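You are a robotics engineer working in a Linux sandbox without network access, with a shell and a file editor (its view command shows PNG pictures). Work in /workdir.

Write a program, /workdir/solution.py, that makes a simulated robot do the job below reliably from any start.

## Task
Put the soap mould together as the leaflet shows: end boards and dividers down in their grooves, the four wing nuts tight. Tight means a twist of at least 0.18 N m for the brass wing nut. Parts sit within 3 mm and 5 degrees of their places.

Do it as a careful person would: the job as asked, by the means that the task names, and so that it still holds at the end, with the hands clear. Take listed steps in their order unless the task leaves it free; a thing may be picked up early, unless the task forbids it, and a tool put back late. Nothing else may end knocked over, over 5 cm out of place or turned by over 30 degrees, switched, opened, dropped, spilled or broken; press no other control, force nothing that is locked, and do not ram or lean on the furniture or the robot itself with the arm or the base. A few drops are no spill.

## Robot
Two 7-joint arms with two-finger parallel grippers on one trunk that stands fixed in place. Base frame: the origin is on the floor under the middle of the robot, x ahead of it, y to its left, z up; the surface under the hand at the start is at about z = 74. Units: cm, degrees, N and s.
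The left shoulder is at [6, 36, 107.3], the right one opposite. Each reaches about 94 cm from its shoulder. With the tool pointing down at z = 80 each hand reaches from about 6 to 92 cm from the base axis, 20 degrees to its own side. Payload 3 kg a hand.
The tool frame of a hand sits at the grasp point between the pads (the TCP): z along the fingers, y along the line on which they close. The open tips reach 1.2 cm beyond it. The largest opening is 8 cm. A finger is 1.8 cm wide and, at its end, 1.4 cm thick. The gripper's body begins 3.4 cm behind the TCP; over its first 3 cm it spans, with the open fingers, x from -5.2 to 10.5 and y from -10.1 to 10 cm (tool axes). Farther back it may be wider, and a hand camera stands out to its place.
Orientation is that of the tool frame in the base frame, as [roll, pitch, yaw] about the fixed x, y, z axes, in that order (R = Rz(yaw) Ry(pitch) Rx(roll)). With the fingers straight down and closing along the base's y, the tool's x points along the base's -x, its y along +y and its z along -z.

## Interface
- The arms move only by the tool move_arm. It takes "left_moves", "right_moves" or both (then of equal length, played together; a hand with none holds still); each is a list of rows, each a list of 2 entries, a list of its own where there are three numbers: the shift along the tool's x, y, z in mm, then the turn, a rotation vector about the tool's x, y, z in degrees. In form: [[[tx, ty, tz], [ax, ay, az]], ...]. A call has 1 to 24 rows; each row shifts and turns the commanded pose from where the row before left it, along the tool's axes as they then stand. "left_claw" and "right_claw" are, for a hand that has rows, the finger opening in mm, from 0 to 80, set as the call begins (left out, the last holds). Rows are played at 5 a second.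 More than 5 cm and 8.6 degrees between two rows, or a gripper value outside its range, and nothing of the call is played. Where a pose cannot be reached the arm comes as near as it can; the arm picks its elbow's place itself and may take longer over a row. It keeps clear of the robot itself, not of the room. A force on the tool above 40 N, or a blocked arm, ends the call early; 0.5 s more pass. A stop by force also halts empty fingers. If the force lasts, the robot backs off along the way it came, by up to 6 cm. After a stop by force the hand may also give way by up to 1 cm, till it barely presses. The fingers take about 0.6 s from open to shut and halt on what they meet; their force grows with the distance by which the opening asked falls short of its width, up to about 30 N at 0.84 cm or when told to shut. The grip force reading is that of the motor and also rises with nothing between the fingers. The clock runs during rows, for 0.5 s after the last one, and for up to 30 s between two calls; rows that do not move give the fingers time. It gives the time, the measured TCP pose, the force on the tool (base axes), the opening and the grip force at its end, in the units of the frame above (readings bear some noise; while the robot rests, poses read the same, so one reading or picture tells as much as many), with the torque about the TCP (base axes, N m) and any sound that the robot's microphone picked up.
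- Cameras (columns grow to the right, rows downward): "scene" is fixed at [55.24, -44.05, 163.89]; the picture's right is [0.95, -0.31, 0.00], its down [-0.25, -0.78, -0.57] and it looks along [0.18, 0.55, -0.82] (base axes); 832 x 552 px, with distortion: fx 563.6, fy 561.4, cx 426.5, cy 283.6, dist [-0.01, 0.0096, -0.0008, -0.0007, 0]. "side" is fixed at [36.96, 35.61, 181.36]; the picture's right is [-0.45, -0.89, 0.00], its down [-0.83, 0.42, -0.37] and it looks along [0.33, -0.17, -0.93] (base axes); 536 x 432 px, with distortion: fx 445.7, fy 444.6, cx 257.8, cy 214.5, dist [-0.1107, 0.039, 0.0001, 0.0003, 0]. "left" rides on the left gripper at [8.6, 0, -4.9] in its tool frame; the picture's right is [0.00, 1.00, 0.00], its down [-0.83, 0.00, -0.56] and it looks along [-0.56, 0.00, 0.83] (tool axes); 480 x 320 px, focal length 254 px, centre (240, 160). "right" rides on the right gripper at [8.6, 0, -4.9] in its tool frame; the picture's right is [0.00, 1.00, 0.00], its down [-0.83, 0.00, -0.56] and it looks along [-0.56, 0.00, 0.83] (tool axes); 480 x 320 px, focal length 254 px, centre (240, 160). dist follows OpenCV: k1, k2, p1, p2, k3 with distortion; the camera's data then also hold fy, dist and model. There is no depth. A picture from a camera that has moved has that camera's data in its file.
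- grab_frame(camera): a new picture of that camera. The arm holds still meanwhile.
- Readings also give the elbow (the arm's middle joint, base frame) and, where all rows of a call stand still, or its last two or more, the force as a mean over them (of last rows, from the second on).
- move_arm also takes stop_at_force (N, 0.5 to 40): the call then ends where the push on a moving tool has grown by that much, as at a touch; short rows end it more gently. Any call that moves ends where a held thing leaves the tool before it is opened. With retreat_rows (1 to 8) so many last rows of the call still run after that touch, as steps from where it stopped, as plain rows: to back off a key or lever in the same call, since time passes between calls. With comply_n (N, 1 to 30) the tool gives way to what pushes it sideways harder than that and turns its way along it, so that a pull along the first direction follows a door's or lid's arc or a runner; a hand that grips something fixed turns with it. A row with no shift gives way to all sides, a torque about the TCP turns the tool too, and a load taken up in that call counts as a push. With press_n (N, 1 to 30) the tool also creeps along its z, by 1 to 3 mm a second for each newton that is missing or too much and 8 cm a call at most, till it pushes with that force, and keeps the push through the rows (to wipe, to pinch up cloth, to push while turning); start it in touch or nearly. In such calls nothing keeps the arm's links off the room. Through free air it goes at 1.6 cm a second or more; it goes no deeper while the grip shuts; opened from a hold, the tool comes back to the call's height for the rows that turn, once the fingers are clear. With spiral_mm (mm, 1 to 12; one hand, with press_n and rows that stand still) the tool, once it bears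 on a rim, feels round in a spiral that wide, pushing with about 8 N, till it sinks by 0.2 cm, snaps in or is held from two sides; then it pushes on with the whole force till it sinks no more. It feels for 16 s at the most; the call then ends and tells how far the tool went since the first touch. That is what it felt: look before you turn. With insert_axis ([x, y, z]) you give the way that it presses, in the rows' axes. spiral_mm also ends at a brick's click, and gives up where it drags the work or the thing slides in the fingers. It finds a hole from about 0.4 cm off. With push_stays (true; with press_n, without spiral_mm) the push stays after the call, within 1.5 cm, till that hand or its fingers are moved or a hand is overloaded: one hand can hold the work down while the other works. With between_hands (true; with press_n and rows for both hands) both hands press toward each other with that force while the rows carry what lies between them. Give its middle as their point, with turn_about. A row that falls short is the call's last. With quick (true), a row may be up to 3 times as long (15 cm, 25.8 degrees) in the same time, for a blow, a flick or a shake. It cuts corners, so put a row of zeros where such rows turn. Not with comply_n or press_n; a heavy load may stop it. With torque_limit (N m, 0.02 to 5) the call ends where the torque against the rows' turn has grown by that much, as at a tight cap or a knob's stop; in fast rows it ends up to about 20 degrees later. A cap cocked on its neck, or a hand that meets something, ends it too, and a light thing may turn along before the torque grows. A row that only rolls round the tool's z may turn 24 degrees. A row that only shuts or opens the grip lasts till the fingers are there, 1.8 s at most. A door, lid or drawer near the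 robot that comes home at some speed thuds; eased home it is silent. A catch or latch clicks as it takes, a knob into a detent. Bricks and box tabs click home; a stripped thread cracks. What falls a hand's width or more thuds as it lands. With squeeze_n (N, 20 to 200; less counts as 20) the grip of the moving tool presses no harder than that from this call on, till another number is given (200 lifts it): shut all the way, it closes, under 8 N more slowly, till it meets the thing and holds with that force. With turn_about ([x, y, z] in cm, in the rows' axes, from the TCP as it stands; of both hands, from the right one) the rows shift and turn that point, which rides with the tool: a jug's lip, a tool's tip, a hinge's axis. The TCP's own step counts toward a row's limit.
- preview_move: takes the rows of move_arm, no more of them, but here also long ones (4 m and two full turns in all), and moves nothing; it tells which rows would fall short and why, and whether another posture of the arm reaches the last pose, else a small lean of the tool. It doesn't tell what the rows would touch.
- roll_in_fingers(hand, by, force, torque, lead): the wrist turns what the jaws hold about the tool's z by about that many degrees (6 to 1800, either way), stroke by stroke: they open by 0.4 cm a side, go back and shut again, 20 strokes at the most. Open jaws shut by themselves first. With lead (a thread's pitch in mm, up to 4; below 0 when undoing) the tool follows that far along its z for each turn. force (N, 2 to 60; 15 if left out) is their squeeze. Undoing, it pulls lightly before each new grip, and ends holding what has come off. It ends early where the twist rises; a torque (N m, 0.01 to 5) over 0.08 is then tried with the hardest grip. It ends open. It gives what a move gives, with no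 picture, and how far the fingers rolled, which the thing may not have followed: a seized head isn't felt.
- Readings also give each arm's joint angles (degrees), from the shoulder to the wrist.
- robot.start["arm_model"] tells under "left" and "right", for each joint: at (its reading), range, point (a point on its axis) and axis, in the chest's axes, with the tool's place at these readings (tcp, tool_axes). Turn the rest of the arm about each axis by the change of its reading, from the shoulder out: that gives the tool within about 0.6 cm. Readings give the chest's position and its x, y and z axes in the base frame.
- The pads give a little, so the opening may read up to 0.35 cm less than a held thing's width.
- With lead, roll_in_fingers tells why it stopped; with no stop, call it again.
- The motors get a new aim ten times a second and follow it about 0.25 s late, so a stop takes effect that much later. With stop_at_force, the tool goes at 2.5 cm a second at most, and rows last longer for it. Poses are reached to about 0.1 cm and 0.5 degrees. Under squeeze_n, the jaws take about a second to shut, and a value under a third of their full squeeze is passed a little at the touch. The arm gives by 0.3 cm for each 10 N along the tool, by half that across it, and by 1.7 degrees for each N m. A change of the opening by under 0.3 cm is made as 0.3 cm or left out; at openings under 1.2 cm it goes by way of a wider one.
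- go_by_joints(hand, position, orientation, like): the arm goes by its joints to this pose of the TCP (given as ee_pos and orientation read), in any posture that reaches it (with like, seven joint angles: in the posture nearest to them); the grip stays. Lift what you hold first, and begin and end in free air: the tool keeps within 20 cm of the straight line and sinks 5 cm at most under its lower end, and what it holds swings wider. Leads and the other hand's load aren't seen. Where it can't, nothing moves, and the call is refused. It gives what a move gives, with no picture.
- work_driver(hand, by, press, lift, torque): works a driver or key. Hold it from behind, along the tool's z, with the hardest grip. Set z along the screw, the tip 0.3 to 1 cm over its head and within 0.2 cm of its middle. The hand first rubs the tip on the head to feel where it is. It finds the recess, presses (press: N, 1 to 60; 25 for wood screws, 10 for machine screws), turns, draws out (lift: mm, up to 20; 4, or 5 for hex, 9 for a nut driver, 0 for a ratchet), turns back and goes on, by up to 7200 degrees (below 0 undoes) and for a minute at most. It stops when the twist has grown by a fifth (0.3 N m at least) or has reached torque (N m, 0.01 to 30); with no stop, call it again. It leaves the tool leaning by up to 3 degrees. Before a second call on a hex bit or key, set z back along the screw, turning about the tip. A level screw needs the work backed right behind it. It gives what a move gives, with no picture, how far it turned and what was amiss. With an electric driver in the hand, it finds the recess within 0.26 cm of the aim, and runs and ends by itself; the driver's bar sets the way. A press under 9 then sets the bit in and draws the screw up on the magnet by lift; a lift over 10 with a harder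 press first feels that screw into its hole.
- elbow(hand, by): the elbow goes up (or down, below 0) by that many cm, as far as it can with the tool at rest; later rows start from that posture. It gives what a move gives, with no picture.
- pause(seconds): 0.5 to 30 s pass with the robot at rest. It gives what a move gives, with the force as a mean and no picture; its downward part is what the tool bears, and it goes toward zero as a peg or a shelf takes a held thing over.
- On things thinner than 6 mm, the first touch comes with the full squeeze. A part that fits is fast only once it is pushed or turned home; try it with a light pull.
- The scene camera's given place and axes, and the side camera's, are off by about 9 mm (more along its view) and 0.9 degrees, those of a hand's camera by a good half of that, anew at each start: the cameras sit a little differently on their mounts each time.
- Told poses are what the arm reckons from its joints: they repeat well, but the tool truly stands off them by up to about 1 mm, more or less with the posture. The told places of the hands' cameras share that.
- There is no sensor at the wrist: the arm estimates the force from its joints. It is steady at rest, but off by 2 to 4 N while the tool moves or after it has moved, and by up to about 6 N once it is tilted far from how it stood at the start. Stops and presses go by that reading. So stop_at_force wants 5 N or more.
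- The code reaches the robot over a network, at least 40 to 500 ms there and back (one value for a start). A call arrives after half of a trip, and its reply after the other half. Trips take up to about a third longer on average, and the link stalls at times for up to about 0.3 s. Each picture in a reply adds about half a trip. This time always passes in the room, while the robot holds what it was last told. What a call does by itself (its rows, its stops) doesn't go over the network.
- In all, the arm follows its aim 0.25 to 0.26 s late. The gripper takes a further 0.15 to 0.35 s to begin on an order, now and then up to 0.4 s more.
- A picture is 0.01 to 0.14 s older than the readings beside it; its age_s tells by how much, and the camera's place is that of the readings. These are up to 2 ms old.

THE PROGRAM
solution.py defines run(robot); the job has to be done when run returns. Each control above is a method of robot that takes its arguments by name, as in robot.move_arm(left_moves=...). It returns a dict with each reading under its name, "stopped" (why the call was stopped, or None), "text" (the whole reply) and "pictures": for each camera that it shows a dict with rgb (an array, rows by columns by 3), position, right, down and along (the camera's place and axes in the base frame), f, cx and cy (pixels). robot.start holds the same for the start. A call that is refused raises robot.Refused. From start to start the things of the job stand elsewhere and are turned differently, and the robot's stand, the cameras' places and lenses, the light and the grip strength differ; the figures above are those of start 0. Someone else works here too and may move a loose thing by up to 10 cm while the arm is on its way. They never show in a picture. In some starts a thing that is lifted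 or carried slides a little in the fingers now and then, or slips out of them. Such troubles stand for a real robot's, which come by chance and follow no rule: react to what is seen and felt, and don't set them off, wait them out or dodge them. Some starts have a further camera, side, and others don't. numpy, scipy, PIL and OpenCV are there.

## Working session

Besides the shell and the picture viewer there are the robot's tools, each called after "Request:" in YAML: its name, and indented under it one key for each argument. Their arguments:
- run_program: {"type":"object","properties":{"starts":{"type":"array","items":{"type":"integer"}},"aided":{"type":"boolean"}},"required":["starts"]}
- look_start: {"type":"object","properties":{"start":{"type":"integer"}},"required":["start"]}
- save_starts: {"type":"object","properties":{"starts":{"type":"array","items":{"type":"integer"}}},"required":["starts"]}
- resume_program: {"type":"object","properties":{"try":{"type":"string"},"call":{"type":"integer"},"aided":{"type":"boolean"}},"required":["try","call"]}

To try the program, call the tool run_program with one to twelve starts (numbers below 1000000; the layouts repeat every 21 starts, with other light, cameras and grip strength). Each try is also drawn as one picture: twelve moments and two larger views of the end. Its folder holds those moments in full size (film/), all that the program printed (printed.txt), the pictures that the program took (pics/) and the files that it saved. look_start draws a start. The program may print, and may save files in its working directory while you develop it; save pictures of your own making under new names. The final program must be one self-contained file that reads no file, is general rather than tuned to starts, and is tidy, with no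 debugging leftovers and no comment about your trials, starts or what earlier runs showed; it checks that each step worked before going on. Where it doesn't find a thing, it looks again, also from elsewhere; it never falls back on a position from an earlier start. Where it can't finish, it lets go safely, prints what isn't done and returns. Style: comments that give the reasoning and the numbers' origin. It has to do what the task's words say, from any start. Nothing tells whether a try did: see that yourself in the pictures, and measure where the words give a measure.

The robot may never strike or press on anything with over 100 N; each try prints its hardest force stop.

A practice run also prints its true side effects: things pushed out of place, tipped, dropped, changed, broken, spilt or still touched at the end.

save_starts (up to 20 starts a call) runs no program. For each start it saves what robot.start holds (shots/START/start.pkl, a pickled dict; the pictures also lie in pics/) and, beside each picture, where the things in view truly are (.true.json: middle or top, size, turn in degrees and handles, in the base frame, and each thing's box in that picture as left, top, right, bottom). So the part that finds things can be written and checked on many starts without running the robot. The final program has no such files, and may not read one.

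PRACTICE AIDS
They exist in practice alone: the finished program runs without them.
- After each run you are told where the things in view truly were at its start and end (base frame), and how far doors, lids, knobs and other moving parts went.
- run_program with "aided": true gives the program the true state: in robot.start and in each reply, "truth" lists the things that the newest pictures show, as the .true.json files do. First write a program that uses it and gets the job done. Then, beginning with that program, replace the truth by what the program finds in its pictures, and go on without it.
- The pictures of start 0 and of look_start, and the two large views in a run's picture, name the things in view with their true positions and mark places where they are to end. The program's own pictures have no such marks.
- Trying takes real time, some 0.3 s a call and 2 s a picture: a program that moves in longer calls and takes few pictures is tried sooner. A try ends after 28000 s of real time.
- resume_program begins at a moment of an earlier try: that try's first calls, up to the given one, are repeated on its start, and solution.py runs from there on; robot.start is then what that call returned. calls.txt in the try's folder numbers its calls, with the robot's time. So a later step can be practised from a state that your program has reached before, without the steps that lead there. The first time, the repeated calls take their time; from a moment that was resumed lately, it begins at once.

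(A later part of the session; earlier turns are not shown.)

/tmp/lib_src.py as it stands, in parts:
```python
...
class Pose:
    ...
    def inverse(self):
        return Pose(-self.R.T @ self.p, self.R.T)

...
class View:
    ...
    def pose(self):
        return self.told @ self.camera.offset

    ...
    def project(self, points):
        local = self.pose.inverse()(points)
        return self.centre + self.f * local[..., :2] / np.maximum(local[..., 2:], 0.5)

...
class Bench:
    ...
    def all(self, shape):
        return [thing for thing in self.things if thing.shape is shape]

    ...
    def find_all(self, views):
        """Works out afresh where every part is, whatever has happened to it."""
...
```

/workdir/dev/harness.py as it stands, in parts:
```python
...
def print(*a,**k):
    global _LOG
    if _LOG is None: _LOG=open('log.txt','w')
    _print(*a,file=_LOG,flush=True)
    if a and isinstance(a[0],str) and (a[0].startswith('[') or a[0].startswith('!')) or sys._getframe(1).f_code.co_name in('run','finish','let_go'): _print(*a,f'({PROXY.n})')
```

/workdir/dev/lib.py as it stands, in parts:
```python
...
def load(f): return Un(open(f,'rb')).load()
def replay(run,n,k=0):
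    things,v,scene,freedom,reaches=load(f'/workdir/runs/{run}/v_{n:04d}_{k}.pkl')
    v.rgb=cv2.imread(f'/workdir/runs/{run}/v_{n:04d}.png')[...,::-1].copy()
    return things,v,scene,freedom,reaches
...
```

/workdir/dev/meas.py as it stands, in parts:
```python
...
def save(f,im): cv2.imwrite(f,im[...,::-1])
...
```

Request:
run_program:
  starts: [42,53,59,49,52,61,62,43,44,46]

```text
start 42: the program ran to its end; ended at 1455 s after 778 calls; force stops 0; side effects: none; picture: runs/038_start42/film.png
truly, at the start (base frame, cm): mould base middle [69.6, 13.1, 77.8], turned -40.0 degrees; mould side middle [75.0, 48.7, 76.6], turned 3.0 degrees; mould side middle [71.6, 65.2, 76.6], turned -174.0 degrees; end board middle [68.3, -9.6, 77.4], turned -63.0 degrees; mould divider middle [70.0, -13.2, 78.3], turned -63.0 degrees; mould divider middle [71.8, -16.8, 78.3], turned -63.0 degrees; mould divider middle [73.6, -20.3, 78.3], turned -63.0 degrees; mould divider middle [75.4, -23.9, 78.3], turned -63.0 degrees; end board middle [77.2, -27.5, 77.4], turned -63.0 degrees; brass wing nut middle [83.1, 39.7, 74.6], turned -178.0 degrees; brass wing nut middle [67.0, 55.1, 74.6], turned 113.0 degrees; brass wing nut middle [76.8, 34.1, 74.6], turned -100.0 degrees; brass wing nut middle [91.5, 13.3, 74.6], turned 28.0 degrees; slotted block middle [72.7, -18.5, 75.2], turned -63.0 degrees
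truly, at the end (base frame, cm): mould base middle [61.4, 46.8, 77.8], turned -89.0 degrees; mould side middle [66.1, 46.8, 78.4], turned 91.0 degrees; mould side middle [56.7, 46.7, 78.4], turned -89.0 degrees; end board middle [61.3, 57.0, 78.4], turned -89.0 degrees; mould divider middle [61.2, 52.7, 79.3], turned -89.0 degrees; mould divider middle [61.4, 48.7, 79.3], turned -89.0 degrees; mould divider middle [61.4, 44.8, 79.3], turned -89.0 degrees; mould divider middle [61.4, 40.7, 79.3], turned -89.0 degrees; end board middle [61.5, 36.5, 78.4], turned -89.0 degrees; brass wing nut middle [56.5, 59.5, 82.0], turned -98.0 degrees; brass wing nut middle [65.9, 59.6, 82.0], turned -88.0 degrees; brass wing nut middle [66.3, 34.0, 82.0], turned -115.0 degrees; brass wing nut middle [56.9, 33.9, 82.0], turned -82.0 degrees
Looking again: the base is not where it was. (354)
Looking again: the left arm did not get to [58.4 13.  97. ]: stopped in row 11 (left hand): the held thing left the tool; the commanded pose is now the measured one. (518)
The mould is together. (778)

start 53: the program ran to its end; ended at 1585 s after 729 calls; force stops 0; side effects: none; picture: runs/038_start53/film.png
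truly, at the start (base frame, cm): mould base middle [75.0, 1.0, 77.8], turned -90.0 degrees; mould side middle [75.6, 30.9, 76.6], turned 3.0 degrees; mould side middle [72.4, 44.6, 76.6], turned 179.0 degrees; end board middle [80.5, -19.3, 77.4], turned -81.0 degrees; mould divider middle [81.1, -23.3, 78.3], turned -81.0 degrees; mould divider middle [81.8, -27.2, 78.3], turned -81.0 degrees; mould divider middle [82.4, -31.2, 78.3], turned -81.0 degrees; mould divider middle [83.0, -35.1, 78.3], turned -81.0 degrees; end board middle [83.6, -39.1, 77.4], turned -81.0 degrees; brass wing nut middle [75.5, 22.0, 74.6], turned -40.0 degrees; brass wing nut middle [89.0, 22.6, 74.6], turned 174.0 degrees; brass wing nut middle [87.4, -5.0, 74.6], turned -9.0 degrees; brass wing nut middle [58.8, 5.3, 74.6], turned -176.0 degrees; slotted block middle [82.1, -29.2, 75.2], turned -81.0 degrees
truly, at the end (base frame, cm): mould base middle [61.5, 21.2, 77.8], turned -91.0 degrees; mould side middle [66.1, 21.2, 78.4], turned 89.0 degrees; mould side middle [56.7, 21.3, 78.4], turned -91.0 degrees; end board middle [61.5, 31.5, 78.4], turned -91.0 degrees; mould divider middle [61.5, 27.3, 79.3], turned -91.0 degrees; mould divider middle [61.5, 23.3, 79.3], turned -91.0 degrees; mould divider middle [61.4, 19.3, 79.3], turned -91.0 degrees; mould divider middle [61.2, 15.3, 79.3], turned -91.0 degrees; end board middle [61.2, 11.0, 78.4], turned -91.0 degrees; brass wing nut middle [66.0, 8.3, 82.0], turned -136.0 degrees; brass wing nut middle [56.9, 34.1, 82.0], turned -103.0 degrees; brass wing nut middle [56.6, 8.5, 82.0], turned -116.0 degrees; brass wing nut middle [66.3, 33.9, 82.0], turned -100.0 degrees; slotted block middle [82.1, -29.2, 75.2], turned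 -81.0 degrees
The mould is together. (729)

start 59: the program ran to its end; ended at 1366 s after 713 calls; force stops 0; side effects: none; picture: runs/038_start59/film.png
truly, at the start (base frame, cm): mould base middle [75.0, -4.5, 77.8], turned -90.0 degrees; mould side middle [82.6, 24.4, 76.6], turned 175.0 degrees; mould side middle [72.6, 35.3, 76.6], turned -20.0 degrees; end board middle [72.4, -29.1, 77.4], turned -117.0 degrees; mould divider middle [70.5, -32.6, 78.3], turned -117.0 degrees; mould divider middle [68.7, -36.2, 78.3], turned -117.0 degrees; mould divider middle [66.9, -39.7, 78.3], turned -117.0 degrees; mould divider middle [65.1, -43.3, 78.3], turned -117.0 degrees; end board middle [63.2, -46.9, 77.4], turned -117.0 degrees; brass wing nut middle [62.7, 17.9, 74.6], turned -69.0 degrees; brass wing nut middle [87.2, -5.8, 74.6], turned 89.0 degrees; brass wing nut middle [85.5, 3.8, 74.6], turned -84.0 degrees; brass wing nut middle [59.3, -1.1, 74.6], turned -69.0 degrees; slotted block middle [67.8, -38.0, 75.2], turned -117.0 degrees
truly, at the end (base frame, cm): mould base middle [62.1, 29.2, 77.8], turned -87.0 degrees; mould side middle [66.8, 29.5, 78.4], turned 94.0 degrees; mould side middle [57.4, 28.9, 78.4], turned -87.0 degrees; end board middle [61.5, 39.5, 78.4], turned -86.0 degrees; mould divider middle [61.8, 35.1, 79.3], turned -87.0 degrees; mould divider middle [62.0, 31.2, 79.3], turned -87.0 degrees; mould divider middle [62.3, 27.3, 79.3], turned -87.0 degrees; mould divider middle [62.5, 23.3, 79.3], turned -87.0 degrees; end board middle [62.7, 19.0, 78.4], turned -87.0 degrees; brass wing nut middle [66.0, 42.3, 82.0], turned -96.0 degrees; brass wing nut middle [67.6, 16.7, 82.0], turned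 -99.0 degrees; brass wing nut middle [58.2, 16.1, 82.0], turned -94.0 degrees; brass wing nut middle [56.7, 41.7, 82.0], turned -95.0 degrees; slotted block middle [67.8, -38.0, 75.2], turned -117.0 degrees
The mould is together. (713)

start 49: the program ran to its end; ended at 1517 s after 704 calls; force stops 0; side effects: none; picture: runs/038_start49/film.png
truly, at the start (base frame, cm): mould base middle [73.0, 7.9, 77.8], turned 92.0 degrees; mould side middle [78.0, 37.0, 76.6], turned 8.0 degrees; mould side middle [77.6, 55.5, 76.6], turned 149.0 degrees; end board middle [66.4, -16.6, 77.4], turned -89.0 degrees; mould divider middle [66.5, -20.6, 78.3], turned -89.0 degrees; mould divider middle [66.5, -24.6, 78.3], turned -89.0 degrees; mould divider middle [66.6, -28.6, 78.3], turned -89.0 degrees; mould divider middle [66.6, -32.6, 78.3], turned -89.0 degrees; end board middle [66.7, -36.6, 77.4], turned -89.0 degrees; brass wing nut middle [90.4, 14.4, 74.6], turned -149.0 degrees; brass wing nut middle [87.2, 26.7, 74.6], turned -94.0 degrees; brass wing nut middle [71.4, 25.5, 74.6], turned 0.0 degrees; brass wing nut middle [76.8, 28.5, 74.6], turned -141.0 degrees; slotted block middle [66.6, -26.6, 75.2], turned -89.0 degrees
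truly, at the end (base frame, cm): mould base middle [62.1, 5.4, 77.8], turned 92.0 degrees; mould side middle [57.3, 5.2, 78.4], turned -88.0 degrees; mould side middle [66.7, 5.5, 78.4], turned 92.0 degrees; end board middle [61.6, 15.6, 78.4], turned -88.0 degrees; mould divider middle [61.8, 11.3, 79.3], turned -88.0 degrees; mould divider middle [61.9, 7.4, 79.3], turned -88.0 degrees; mould divider middle [62.2, 3.4, 79.3], turned -88.0 degrees; mould divider middle [62.2, -0.6, 79.3], turned -88.0 degrees; end board middle [62.3, -4.9, 78.4], turned -88.0 degrees; brass wing nut middle [67.1, -7.3, 82.0], turned -126.0 degrees; brass wing nut middle [57.8, -7.6, 82.0], turned -125.0 degrees; brass wing nut middle [66.4, 18.3, 82.0], turned -118.0 degrees; brass wing nut middle [57.0, 18.0, 82.0], turned -99.0 degrees; slotted block middle [66.6, -26.6, 75.2], turned -89.0 degrees
The mould is together. (704)

start 52: the program ran to its end; ended at 1531 s after 805 calls; force stops 0; side effects: none; picture: runs/038_start52/film.png
truly, at the start (base frame, cm): mould base middle [76.8, 13.6, 77.8], turned -92.0 degrees; mould side middle [71.9, 48.0, 76.6], turned -1.0 degrees; mould side middle [65.1, 66.3, 76.6], turned -111.0 degrees; end board middle [79.9, -8.8, 77.4], turned -93.0 degrees; mould divider middle [79.7, -12.8, 78.3], turned -93.0 degrees; mould divider middle [79.5, -16.8, 78.3], turned -93.0 degrees; mould divider middle [79.3, -20.8, 78.3], turned -93.0 degrees; mould divider middle [79.0, -24.8, 78.3], turned -93.0 degrees; end board middle [78.8, -28.8, 77.4], turned -93.0 degrees; brass wing nut middle [61.3, 26.1, 74.6], turned 23.0 degrees; brass wing nut middle [76.2, 40.1, 74.6], turned 110.0 degrees; brass wing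 nut middle [83.6, 32.9, 74.6], turned -4.0 degrees; brass wing nut middle [90.9, 25.0, 74.6], turned 40.0 degrees; slotted block middle [79.4, -18.8, 75.2], turned -93.0 degrees
truly, at the end (base frame, cm): mould base middle [61.8, 2.9, 77.8], turned -93.0 degrees; mould side middle [66.5, 2.8, 78.4], turned 87.0 degrees; mould side middle [57.1, 3.2, 78.4], turned -93.0 degrees; end board middle [62.3, 13.2, 78.4], turned -92.0 degrees; mould divider middle [62.1, 8.9, 79.3], turned -93.0 degrees; mould divider middle [61.9, 5.0, 79.3], turned -92.0 degrees; mould divider middle [61.8, 1.0, 79.3], turned -92.0 degrees; mould divider middle [61.5, -3.0, 79.3], turned -92.0 degrees; end board middle [61.3, -7.3, 78.4], turned -92.0 degrees; brass wing nut middle [65.9, -10.1, 82.0], turned -116.0 degrees; brass wing nut middle [67.1, 15.5, 82.0], turned -100.0 degrees; brass wing nut middle [57.7, 16.0, 82.0], turned -93.0 degrees; brass wing nut middle [56.5, -9.6, 82.0], turned -121.0 degrees
Looking again: the left arm did not get to [80.  27.  78.1]: stopped in row 6 (left hand): the held thing left the tool; the commanded pose is now the measured one. (464)
The mould is together. (805)

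start 61: the program ran to its end; ended at 1455 s after 824 calls; force stops 0; side effects: none; picture: runs/038_start61/film.png
truly, at the start (base frame, cm): mould base middle [63.1, 6.2, 77.8], turned -80.0 degrees; mould side middle [85.4, 62.9, 76.6], turned 11.0 degrees; mould side middle [68.1, 54.2, 76.6], turned 3.0 degrees; end board middle [80.9, -11.2, 77.4], turned -91.0 degrees; mould divider middle [80.8, -15.2, 78.3], turned -91.0 degrees; mould divider middle [80.7, -19.2, 78.3], turned -91.0 degrees; mould divider middle [80.6, -23.2, 78.3], turned -91.0 degrees; mould divider middle [80.5, -27.2, 78.3], turned -91.0 degrees; end board middle [80.4, -31.2, 77.4], turned -91.0 degrees; brass wing nut middle [70.9, 46.8, 74.6], turned -76.0 degrees; brass wing nut middle [89.9, 51.3, 74.6], turned -135.0 degrees; brass wing nut middle [83.6, 2.5, 74.6], turned 14.0 degrees; brass wing nut middle [80.5, 19.8, 74.6], turned -178.0 degrees; slotted block middle [80.7, -21.2, 75.2], turned -91.0 degrees
truly, at the end (base frame, cm): mould base middle [62.9, 6.3, 77.8], turned -80.0 degrees; mould side middle [67.5, 7.2, 78.4], turned 100.0 degrees; mould side middle [58.2, 5.6, 78.4], turned -80.0 degrees; end board middle [61.1, 16.5, 78.4], turned -80.0 degrees; mould divider middle [61.9, 12.2, 79.3], turned -80.0 degrees; mould divider middle [62.6, 8.3, 79.3], turned -81.0 degrees; mould divider middle [63.3, 4.5, 79.3], turned -80.0 degrees; mould divider middle [64.0, 0.5, 79.3], turned -80.0 degrees; end board middle [64.7, -3.7, 78.4], turned -80.0 degrees; brass wing nut middle [60.4, -7.1, 82.0], turned -119.0 degrees; brass wing nut middle [65.3, 19.8, 82.0], turned -96.0 degrees; brass wing nut middle [69.7, -5.5, 82.0],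 turned -113.0 degrees; brass wing nut middle [56.1, 18.2, 82.0], turned -106.0 degrees
Looking again: the right arm did not get to [62.  12.1 89.7]: stopped in row 6 (right hand): the held thing left the tool; the commanded pose is now the measured one. (200)
Looking again: the wing nut slipped out of the fingers. (291)
Looking again: the left arm did not get to [64.9 34.5 78.1]: stopped in row 6 (left hand): the held thing left the tool; the commanded pose is now the measured one. (342)
The mould is together. (824)

start 62: the program ran to its end; ended at 1354 s after 745 calls; force stops 2, the hardest at 40 N; side effects: none; picture: runs/038_start62/film.png
truly, at the start (base frame, cm): mould base middle [73.9, -5.5, 77.8], turned 6.0 degrees; mould side middle [75.5, 34.1, 76.6], turned 0.0 degrees; mould side middle [71.2, 51.2, 76.6], turned -104.0 degrees; end board middle [70.3, -24.2, 77.4], turned -92.0 degrees; mould divider middle [70.1, -28.2, 78.3], turned -92.0 degrees; mould divider middle [70.0, -32.2, 78.3], turned -92.0 degrees; mould divider middle [69.9, -36.2, 78.3], turned -92.0 degrees; mould divider middle [69.8, -40.2, 78.3], turned -92.0 degrees; end board middle [69.7, -44.2, 77.4], turned -92.0 degrees; brass wing nut middle [84.0, 16.8, 74.6], turned 160.0 degrees; brass wing nut middle [88.0, 25.4, 74.6], turned -31.0 degrees; brass wing nut middle [88.0, 8.2, 74.6], turned -41.0 degrees; brass wing nut middle [79.8, 28.3, 74.6], turned 35.0 degrees; slotted block middle [70.0, -34.2, 75.2], turned -92.0 degrees
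truly, at the end (base frame, cm): mould base middle [62.2, 4.5, 77.8], turned 85.0 degrees; mould side middle [66.9, 4.2, 78.4], turned 85.0 degrees; mould side middle [57.5, 5.0, 78.4], turned -95.0 degrees; end board middle [63.1, 14.8, 78.4], turned -95.0 degrees; mould divider middle [62.7, 10.5, 79.3], turned -95.0 degrees; mould divider middle [62.3, 6.6, 79.3], turned -95.0 degrees; mould divider middle [62.0, 2.6, 79.3], turned -95.0 degrees; mould divider middle [61.6, -1.4, 79.3], turned -95.0 degrees; end board middle [61.3, -5.7, 78.4], turned -95.0 degrees; brass wing nut middle [58.6, 17.7, 82.0], turned -99.0 degrees; brass wing nut middle [56.4, -7.8, 82.0], turned -118.0 degrees; brass wing nut middle [65.8, -8.6, 82.0], turned -121.0 degrees; brass wing nut middle [67.9, 16.9, 82.0], turned -101.0 degrees; slotted block middle [70.0, -34.2, 75.2], turned -92.0 degrees
Looking again: the wing nut is not where it was. (553)
The mould is together. (745)

start 43: the program ran to its end; ended at 1693 s after 979 calls; force stops 0; side effects: none; picture: runs/038_start43/film.png
truly, at the start (base frame, cm): mould base middle [62.2, 2.6, 77.8], turned 96.0 degrees; mould side middle [73.0, 27.6, 76.6], turned -4.0 degrees; mould side middle [80.7, 41.4, 76.6], turned -3.0 degrees; end board middle [85.0, -20.3, 77.4], turned -105.0 degrees; mould divider middle [84.0, -24.2, 78.3], turned -105.0 degrees; mould divider middle [83.0, -28.1, 78.3], turned -105.0 degrees; mould divider middle [81.9, -31.9, 78.3], turned -105.0 degrees; mould divider middle [80.9, -35.8, 78.3], turned -105.0 degrees; end board middle [79.9, -39.7, 77.4], turned -105.0 degrees; brass wing nut middle [77.1, 5.7, 74.6], turned -179.0 degrees; brass wing nut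 middle [71.7, 48.2, 74.6], turned -135.0 degrees; brass wing nut middle [76.8, 33.9, 74.6], turned 170.0 degrees; brass wing nut middle [78.8, -4.2, 74.6], turned -51.0 degrees; slotted block middle [82.4, -30.0, 75.2], turned -105.0 degrees
truly, at the end (base frame, cm): mould base middle [62.0, -6.2, 77.8], turned 92.0 degrees; mould side middle [66.7, -6.0, 78.4], turned 92.0 degrees; mould side middle [57.2, -6.5, 78.4], turned -88.0 degrees; end board middle [62.2, -16.5, 78.4], turned -87.0 degrees; mould divider middle [61.6, -0.2, 79.3], turned -87.0 degrees; mould divider middle [61.8, -4.3, 79.3], turned -87.0 degrees; mould divider middle [62.1, -8.2, 79.3], turned -87.0 degrees; mould divider middle [62.2, -12.2, 79.3], turned -87.0 degrees; end board middle [61.5, 4.0, 78.4], turned -87.0 degrees; brass wing nut middle [56.6, 19.1, 75.0], turned -175.0 degrees; brass wing nut middle [56.8, 6.4, 82.0], turned -112.0 degrees; brass wing nut middle [66.2, 6.7, 82.0], turned -114.0 degrees; brass wing nut middle [67.1, -18.9, 82.0], turned -123.0 degrees; slotted block middle [82.4, -30.0, 75.2], turned -105.0 degrees
Looking again: the left arm did not get to [74.  29.  78.1]: stopped in row 24 (left hand): the held thing left the tool; the commanded pose is now the measured one. (220)
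Looking again: the left arm did not get to [56.1 14.8 86. ]: stopped in row 10 (left hand): the held thing left the tool; the commanded pose is now the measured one. (403)
Looking again: the left arm did not get to [64.9 30.5 78.1]: stopped in row 17 (left hand): the held thing left the tool; the commanded pose is now the measured one. (454)
Looking again: the wing nut is not where it was. (519)
Looking again: the wing nut is not where it was. (767)
Looking again: a wing nut was not found. (809)
Looking again: a wing nut was not found. (851)
Looking again: a wing nut was not found. (892)
Looking again: a wing nut was not found. (934)
Looking again: a wing nut was not found. (976)
Not done: 1 wing nut(s) not tight. (979)

start 44: the program ran to its end; ended at 1369 s after 729 calls; force stops 0; side effects: none; picture: runs/038_start44/film.png
truly, at the start (base frame, cm): mould base middle [68.7, 16.4, 77.8], turned 9.0 degrees; mould side middle [70.5, 42.9, 76.6], turned 174.0 degrees; mould side middle [79.3, 53.6, 76.6], turned -1.0 degrees; end board middle [78.2, -7.6, 77.4], turned -81.0 degrees; mould divider middle [78.8, -11.5, 78.3], turned -81.0 degrees; mould divider middle [79.4, -15.5, 78.3], turned -81.0 degrees; mould divider middle [80.0, -19.4, 78.3], turned -81.0 degrees; mould divider middle [80.7, -23.4, 78.3], turned -81.0 degrees; end board middle [81.3, -27.3, 77.4], turned -81.0 degrees; brass wing nut middle [73.2, 33.1, 74.6], turned 50.0 degrees; brass wing nut middle [77.6, 1.4, 74.6], turned -114.0 degrees; brass wing nut middle [70.9, 64.9, 74.6], turned 38.0 degrees; brass wing nut middle [79.4, 30.0, 74.6], turned -164.0 degrees; slotted block middle [79.7, -17.4, 75.2], turned -81.0 degrees
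truly, at the end (base frame, cm): mould base middle [61.7, 5.8, 77.8], turned 89.0 degrees; mould side middle [57.0, 5.9, 78.4], turned -91.0 degrees; mould side middle [66.3, 5.7, 78.4], turned 89.0 degrees; end board middle [61.8, 16.1, 78.4], turned -91.0 degrees; mould divider middle [61.8, 11.8, 79.3], turned -91.0 degrees; mould divider middle [61.7, 7.8, 79.3], turned -90.0 degrees; mould divider middle [61.6, 3.8, 79.3], turned -91.0 degrees; mould divider middle [61.5, -0.2, 79.3], turned -91.0 degrees; end board middle [61.5, -4.5, 78.4], turned -91.0 degrees; brass wing nut middle [66.5, 18.6, 82.0], turned -91.0 degrees; brass wing nut middle [56.8, -6.9, 82.0], turned -119.0 degrees; brass wing nut middle [57.1, 18.7, 82.0], turned 82.0 degrees; brass wing nut middle [66.2, -7.0, 82.0], turned -120.0 degrees
Looking again: the mould keeps moving. (384)
The mould is together. (729)

start 46: the program ran to its end; ended at 1541 s after 766 calls; force stops 0; side effects: none; picture: runs/038_start46/film.png
truly, at the start (base frame, cm): mould base middle [75.2, 5.7, 77.8], turned 15.0 degrees; mould side middle [70.1, 41.2, 76.6], turned 2.0 degrees; mould side middle [72.4, 46.7, 76.6], turned -2.0 degrees; end board middle [78.9, -10.4, 77.4], turned -115.0 degrees; mould divider middle [77.2, -14.0, 78.3], turned -115.0 degrees; mould divider middle [75.5, -17.7, 78.3], turned -115.0 degrees; mould divider middle [73.8, -21.3, 78.3], turned -115.0 degrees; mould divider middle [72.1, -24.9, 78.3], turned -115.0 degrees; end board middle [70.5, -28.6, 77.4], turned -115.0 degrees; brass wing nut middle [86.0, 31.4, 74.6], turned 131.0 degrees; brass wing nut middle [68.5, 55.2, 74.6], turned -14.0 degrees; brass wing nut middle [64.0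, 28.2, 74.6], turned -29.0 degrees; brass wing nut middle [75.2, 22.8, 74.6], turned 120.0 degrees; slotted block middle [74.7, -19.5, 75.2], turned -115.0 degrees
truly, at the end (base frame, cm): mould base middle [61.5, 4.8, 77.8], turned 90.0 degrees; mould side middle [56.8, 4.8, 78.4], turned -90.0 degrees; mould side middle [66.2, 4.8, 78.4], turned 90.0 degrees; end board middle [61.5, 15.1, 78.4], turned -90.0 degrees; mould divider middle [61.5, 10.8, 79.3], turned -90.0 degrees; mould divider middle [61.5, 6.8, 79.3], turned -90.0 degrees; mould divider middle [61.5, 2.8, 79.3], turned -90.0 degrees; mould divider middle [61.5, -1.2, 79.3], turned -90.0 degrees; end board middle [61.5, -5.5, 78.4], turned -90.0 degrees; brass wing nut middle [66.2, 17.6, 82.0], turned -90.0 degrees; brass wing nut middle [56.9, -8.0, 82.0], turned -127.0 degrees; brass wing nut middle [56.8, 17.6, 82.0], turned -94.0 degrees; brass wing nut middle [66.3, -8.0, 82.0], turned 64.0 degrees
Looking again: the left arm did not get to [70.5 32.9 78.1]: stopped in row 5 (left hand): the held thing left the tool; the commanded pose is now the measured one. (351)
The mould is together. (766)
```

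```bash
cd /workdir; cat dev/lg; grep -n "STOP" runs/038_start62/log.txt | cut -c1-260; echo; dev/lg 038_start43 752 770 210
```

```text
#!/bin/bash
# lg run from to : log lines between call numbers
awk -v a=$2 -v b=$3 '{ if ($1 ~ /^[0-9]+$/) n=$1; else if ($1=="==") n=$3; if (n>=a && n<=b) print }' /workdir/runs/$1/log.txt | grep -v "travel<survey\|^  add \|^  brass" | sed 's/ q\[[^]]*\]//; s/  */ /g; s/\[ /[/g; s/ \]/]/g; s/stopped in row/row/; s/travel</t</; s/move</m</' | cut -c1-${4:-170}
489:319 t511.8 l screw<screw_down n23 p[67.85 16.74 82.58] e[-0.04 -0.    0.08] F[ 0.6 -1.2  0.2] Tz0.14 o1.29 q[-6,40,26,103,-25,42,-81] STOP stopped in row 9 (left hand): the torque grew by the amount asked; the
503:330 t526.8 l grip<close_on n6 p[84.07 16.72 75.96] e[ 0.07 -0.01  0.5 ] F[ 0.  -1.5  2.2] Tz0.02 o0.96 q[-4,74,33,56,-40,49,-170] STOP stopped in row 1 (left hand): the force on the tool passed its limit a
509:334 t532.3 l move<lower n5 p[74.05 29.96 75.95] e[0.01 0.   0.48] F[-1.2 -1.1  2.6] Tz0.19 o0.96 q[-25,54,31,98,-44,30,-170] STOP stopped in row 5 (left hand): the force on the tool changed by as much
620:421 t717.7 l screw<screw_down n23 p[58.54 17.69 82.6 ] e[0.01 0.01 0.1 ] F[ 0.3 -0.9  2.6] Tz0.09 o1.29 q[-31,38,50,122,-47,41,-72] STOP stopped in row 8 (left hand): the torque grew by the amount asked; the
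751:528 t943.5 l screw<screw_down n23 p[65.62 -8.65 82.67] e[-0.04 -0.02  0.16] F[0.3 0.  1.4] Tz0.07 o1.25 q[23,55,20,74,-20,55,-86] STOP stopped in row 10 (left hand): the torque grew by the amount asked; th
766:540 t960.3 l grip<close_on n6 p[88.12 25.33 75.96] e[0.06 0.03 0.39] F[-1.6 -0.6  3.6] Tz0.08 o0.96 q[3,71,7,56,5,34,-31] STOP stopped in row 1 (left hand): the force on the tool passed its limit a
849:610 t1078.5 l move<lower n6 p[78.01 27.95 75.91] e[0.05 0.04 0.35] F[ 0.3 -0.1  2.6] Tz0.12 o0.96 q[3,65,-1,62,18,67,46] STOP stopped in row 6 (left hand): the force on the tool changed by as much
966:699 t1279.5 l screw<screw_down n23 p[56.35 -7.82 82.63] e[-0.01  0.03  0.13] F[1.3 0.7 1. ] Tz0.21 o1.29 q[-3,57,53,96,-54,56,-63] STOP stopped in row 7 (left hand): the torque grew by the amount asked; the

752 t1322.0 l t<close_on n9 p[66.65 3.12 86.37] e[0. 0.03 0.] F[-1.3 -0.2 0.2] Tz0.0 o3.19
 fit base+11 share 0.91 [61.92 2.63 74.04] r[0. 0. 95.86] d[-0.05 0.03 -0.03] [0. 0. -0.2]
754 t1323.2 l m<close_on n1 p[66.58 3.12 84.31] e[-0.01 0. -0.04] F[-0.2 0.3 -1.7] Tz-0.08 o3.19
755 t1325.6 l m<lower n9 p[66.65 3.12 80.37] e[0.06 0. 0.02] F[-0.7 0.4 -0.5] Tz-0.02 o3.19
756 t1327.8 l grip<close_on n6 p[66.68 3.13 80.38] e[0.08 0.01 0.04] F[1.6 0.2 0.2] Tz0.04 o2.39
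757 t1329.9 l slide<g n8 p[66.72 -3.66 80.36] e[0.08 0.24 0.05] F[-0.9 6.7 3.8] Tz-0.19 o2.39
 fit base+11 share 0.87 [61.98 -4.05 74.02] r[0. 0. 95.2] d[-0.05 0.03 0.02] [0. 0. -0.4]
759 t1331.3 l slide<g n3 p[66.71 -6.01 80.35] e[0.04 0.23 0.05] F[-0.5 5.6 2.] Tz0.16 o2.39
 fit base+11 share 0.89 [61.91 -6.15 74.] r[0. 0. 92.02] d[-0.11 0.03 0.] [0. 0. -0.38]
761 t1333.9 l grip<slide n4 p[66.7 -6.01 80.35] e[0.03 0.23 0.05] F[-1.5 0.5 -1.1] Tz0.03 o3.19
762 t1335.3 l m<slide n4 p[66.65 -6.21 88.26] e[-0.02 0.03 -0.04] F[-0.9 1.5 -2.4] Tz-0.01 o3.19
 fit base+11 share 0.93 [61.91 -6.18 74.05] r[0. 0. 92.18] d[0.01 -0.03 0.05] [0. 0. 0.17]
== move_nut 763 t=1335.3 ['wing nut']
== take 763 t=1335.3 ['left', 'wing nut']
764 t1337.8 l t<close_on n8 p[56.62 19.07 85.81] e[0.01 0.05 0.01] F[0.1 -0.1 0.6] Tz-0.17 o4.79
766 t1340.1 l t<close_on n3 p[56.64 19.06 81.59] e[0.03 0.04 -0.03] F[0.4 0.8 0.3] Tz-0.11 o4.79
 fit wing nut share 0.62 [56.33 17.51 74.83] r[29.06 128.76 120.94] d[-0.15 -0.14 0.07] [-0. 0. -8.17]
Looking again: the wing nut is not where it was.
== let_go 767 t=1340.1 []
769 t1342.4 l m<let_go n7 p[56.6 18.99 91.78] e[-0.02 -0.05 -0.02] F[1.2 0.3 -0.4] Tz-0.13 o4.79
== survey 770 t=1342.4 []
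```

View /workdir/runs/038_start43/film.png

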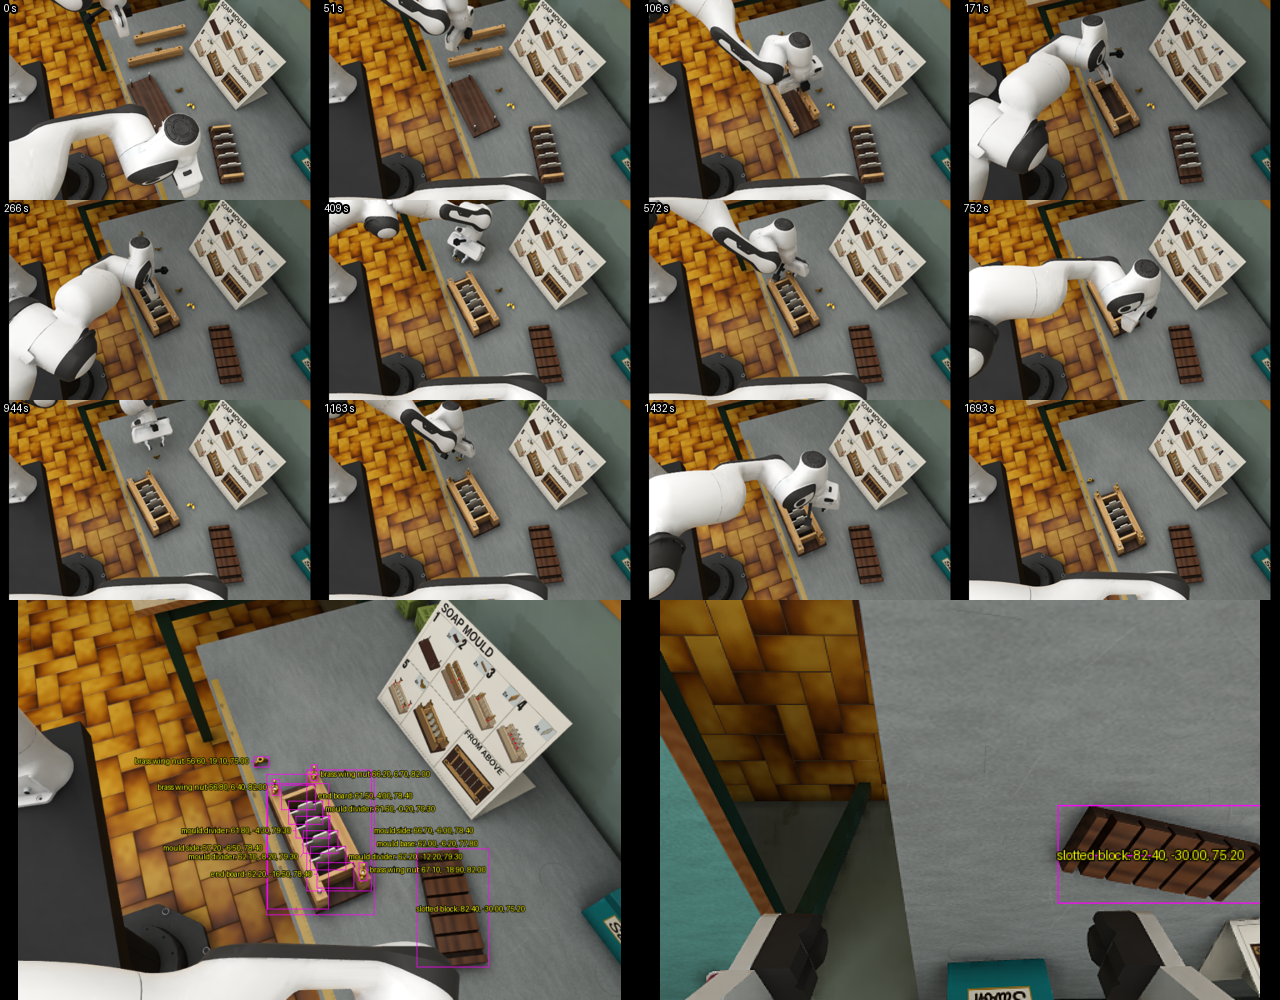

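```bash
cd /workdir; dev/py <<'E'
ims=[]
views,b=load('/workdir/runs/038_start43/survey_809.pkl')
p=np.array([56.6,19.1,75.0])
row=[]
for v in sorted(views,key=lambda v:np.linalg.norm(v.pose.p-p)):
    u=v.project(p); d=v.pose.inverse()(p)[2]
    if d>5 and (u>5).all() and (u<v.size-5).all():
        r=int(4*v.f/d); row.append(cv2.resize(cv2.getRectSubPix(v.rgb,(2*r,2*r),tuple(map(float,u))),(160,160),interpolation=cv2.INTER_CUBIC))
things,v,scene,fr,re=replay('038_start43',767)
u=v.project(p); row.append(cv2.resize(cv2.getRectSubPix(v.rgb,(150,150),tuple(map(float,u))),(160,160),interpolation=cv2.INTER_CUBIC))
print(len(row))
Image.fromarray(np.hstack(row[-7:])).save('/tmp/s.png')
b.find_all(views)
print(b.front)
E
grep -n "add wing nut" runs/038_start43/log.txt | tail -22 | head -8; grep "^survey" runs/038_start43/log.txt | sed "s/('base.*'slotted block/../" | cut -c1-260
```

```text
12
  base [61.911 -6.18  74.047] [0.91]
  add side [66.552 -6.009 78.363] [0.93]
  add side [57.132 -6.399 78.429] [0.93]
  add divider [ 62.155 -12.19   79.274] [0.93]
  add divider [61.959 -8.187 79.277] [0.92]
  add divider [61.769 -4.229 79.308] [0.91]
  add divider [61.566 -0.219 79.328] [0.91]
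  add end board [ 62.111 -16.473  78.353] [1.]
  add end board [61.459  4.041 78.4  ] [1.]
  brass [np.float32(0.9969069), np.float32(0.21845828), np.float32(0.97345376), np.float32(0.99579066)]
  add wing nut [ 67.073 -18.797  82.069] [0.44 0.42 0.46 0.42 0.43 0.4  0.4  0.4  0.51 0.94 0.94 0.87]
  add wing nut [ 57.56  -19.011  82.415] [0.07 0.1  0.1  0.1  0.09 0.08 0.12 0.1  0.07 0.1  0.12 0.1 ]
  add wing nut [66.126  6.711 82.1  ] [0.57 0.47 0.43 0.39 0.39 0.38 0.36 0.36 0.41 0.74 0.95 0.95]
  add wing nut [56.749  6.375 82.066] [0.5  0.53 0.54 0.49 0.45 0.44 0.43 0.36 0.39 0.52 0.81 0.86]
  add slotted block [ 82.425 -29.975  75.217] [0.93]
  add wing nut [ 52.877 -46.714  74.585] [0.5  0.48 0.37 0.33]
  add wing nut [ 52.916 -40.742  74.587] [0.41 0.39 0.38 0.3 ]
  add wing nut [ 52.919 -36.455  74.591] [0.4  0.36 0.36 0.28]
  add wing nut [52.972 49.044 74.497] [0.43 0.32 0.34 0.26]
  add wing nut [ 52.816 -11.268  74.682] [0.36 0.36 0.38 0.22]
  add wing nut [ 52.909 -32.914  74.583] [0.39 0.33 0.32 0.23]
  add wing nut [ 52.832 -14.933  74.655] [0.35 0.35 0.31 0.24]
  add wing nut [52.98  23.11  74.534] [0.38 0.33 0.34 0.27]
  add wing nut [56.473 19.197 74.946] [0.37 0.35 0.4  0.36]
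  add wing nut [ 52.862 -46.842  74.564] [0.52 0.51 0.36 0.28]
  add wing nut [ 52.827 -11.973  74.679] [0.35 0.36 0.36 0.22]
  add wing nut [ 52.916 -40.742  74.584] [0.42 0.39 0.38 0.3 ]
  add wing nut [ 52.908 -36.306  74.578] [0.39 0.36 0.35 0.29]
  add wing nut [ 52.83  -15.756  74.667] [0.33 0.33 0.3  0.23]
  add wing nut [52.973 49.045 74.497] [0.43 0.32 0.34 0.26]
  add wing nut [52.949 -6.796 74.603] [0.36 0.3  0.34 0.24]
51.40000009536743
1364:  add wing nut [52.97 -6.55 74.55] [0.36 0.32 0.33 0.23]
1365:  add wing nut [ 52.93 -36.23  74.6 ] [0.42 0.38 0.35 0.28]
1405:  add wing nut [ 67.07 -18.8   82.07] [0.47 0.44 0.45 0.42 0.43 0.41 0.39 0.43 0.52 0.96 0.95 0.89]
1406:  add wing nut [ 57.56 -18.98  82.42] [0.09 0.1  0.1  0.1  0.11 0.09 0.11 0.08 0.11 0.09 0.1  0.09]
1407:  add wing nut [66.13  6.71 82.1 ] [0.57 0.47 0.44 0.4  0.4  0.4  0.38 0.39 0.43 0.77 0.95 0.95]
1408:  add wing nut [56.74  6.35 82.07] [0.5  0.49 0.54 0.5  0.37 0.42 0.4  0.37 0.38 0.45 0.78 0.82]
1410:  add wing nut [ 52.91 -46.57  74.59] [0.5  0.46 0.34 0.33]
1411:  add wing nut [ 52.92 -40.7   74.57] [0.42 0.37 0.36 0.3 ]
survey 42 took 7.4 [..', None, [82.4, -30.0, 75.2]), ('end board', None, [79.8, -39.6, 77.4]), ('divider', None, [80.8, -35.7, 78.3]), ('divider', None, [81.8, -31.9, 78.3]), ('divider', None, [82.8, -28.0, 78.3]), ('divider', None, [83.8, -24.1, 78.3]), ('end
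survey 264 took 8.6 [..', None, [82.4, -30.0, 75.2]), ('wing nut', None, [78.8, -4.2, 74.7]), ('wing nut', None, [71.7, 48.2, 74.6]), ('wing nut', None, [77.0, 5.7, 74.6]), ('wing nut', None, [75.3, 26.7, 74.6])]
survey 445 took 15.9 [..', None, [82.4, -30.0, 75.2]), ('wing nut', None, [78.7, -4.2, 74.6]), ('wing nut', None, [71.7, 48.2, 74.6])]
survey 498 took 16.3 [..', None, [82.4, -30.0, 75.2]), ('wing nut', None, [78.7, -4.2, 74.6]), ('wing nut', None, [55.9, 34.7, 74.6])]
survey 561 took 16.8 [..', None, [82.4, -30.0, 75.2]), ('wing nut', None, [78.8, -4.2, 74.6]), ('wing nut', None, [74.0, 28.0, 74.6])]
survey 809 took 15.5 [..', None, [82.4, -30.0, 75.2])]
survey 851 took 13.6 [..', None, [82.4, -30.0, 75.2])]
survey 892 took 13.5 [..', None, [82.4, -30.0, 75.2])]
survey 934 took 14.6 [..', None, [82.4, -30.0, 75.2])]
survey 976 took 15.1 [..', None, [82.4, -30.0, 75.2])]
```

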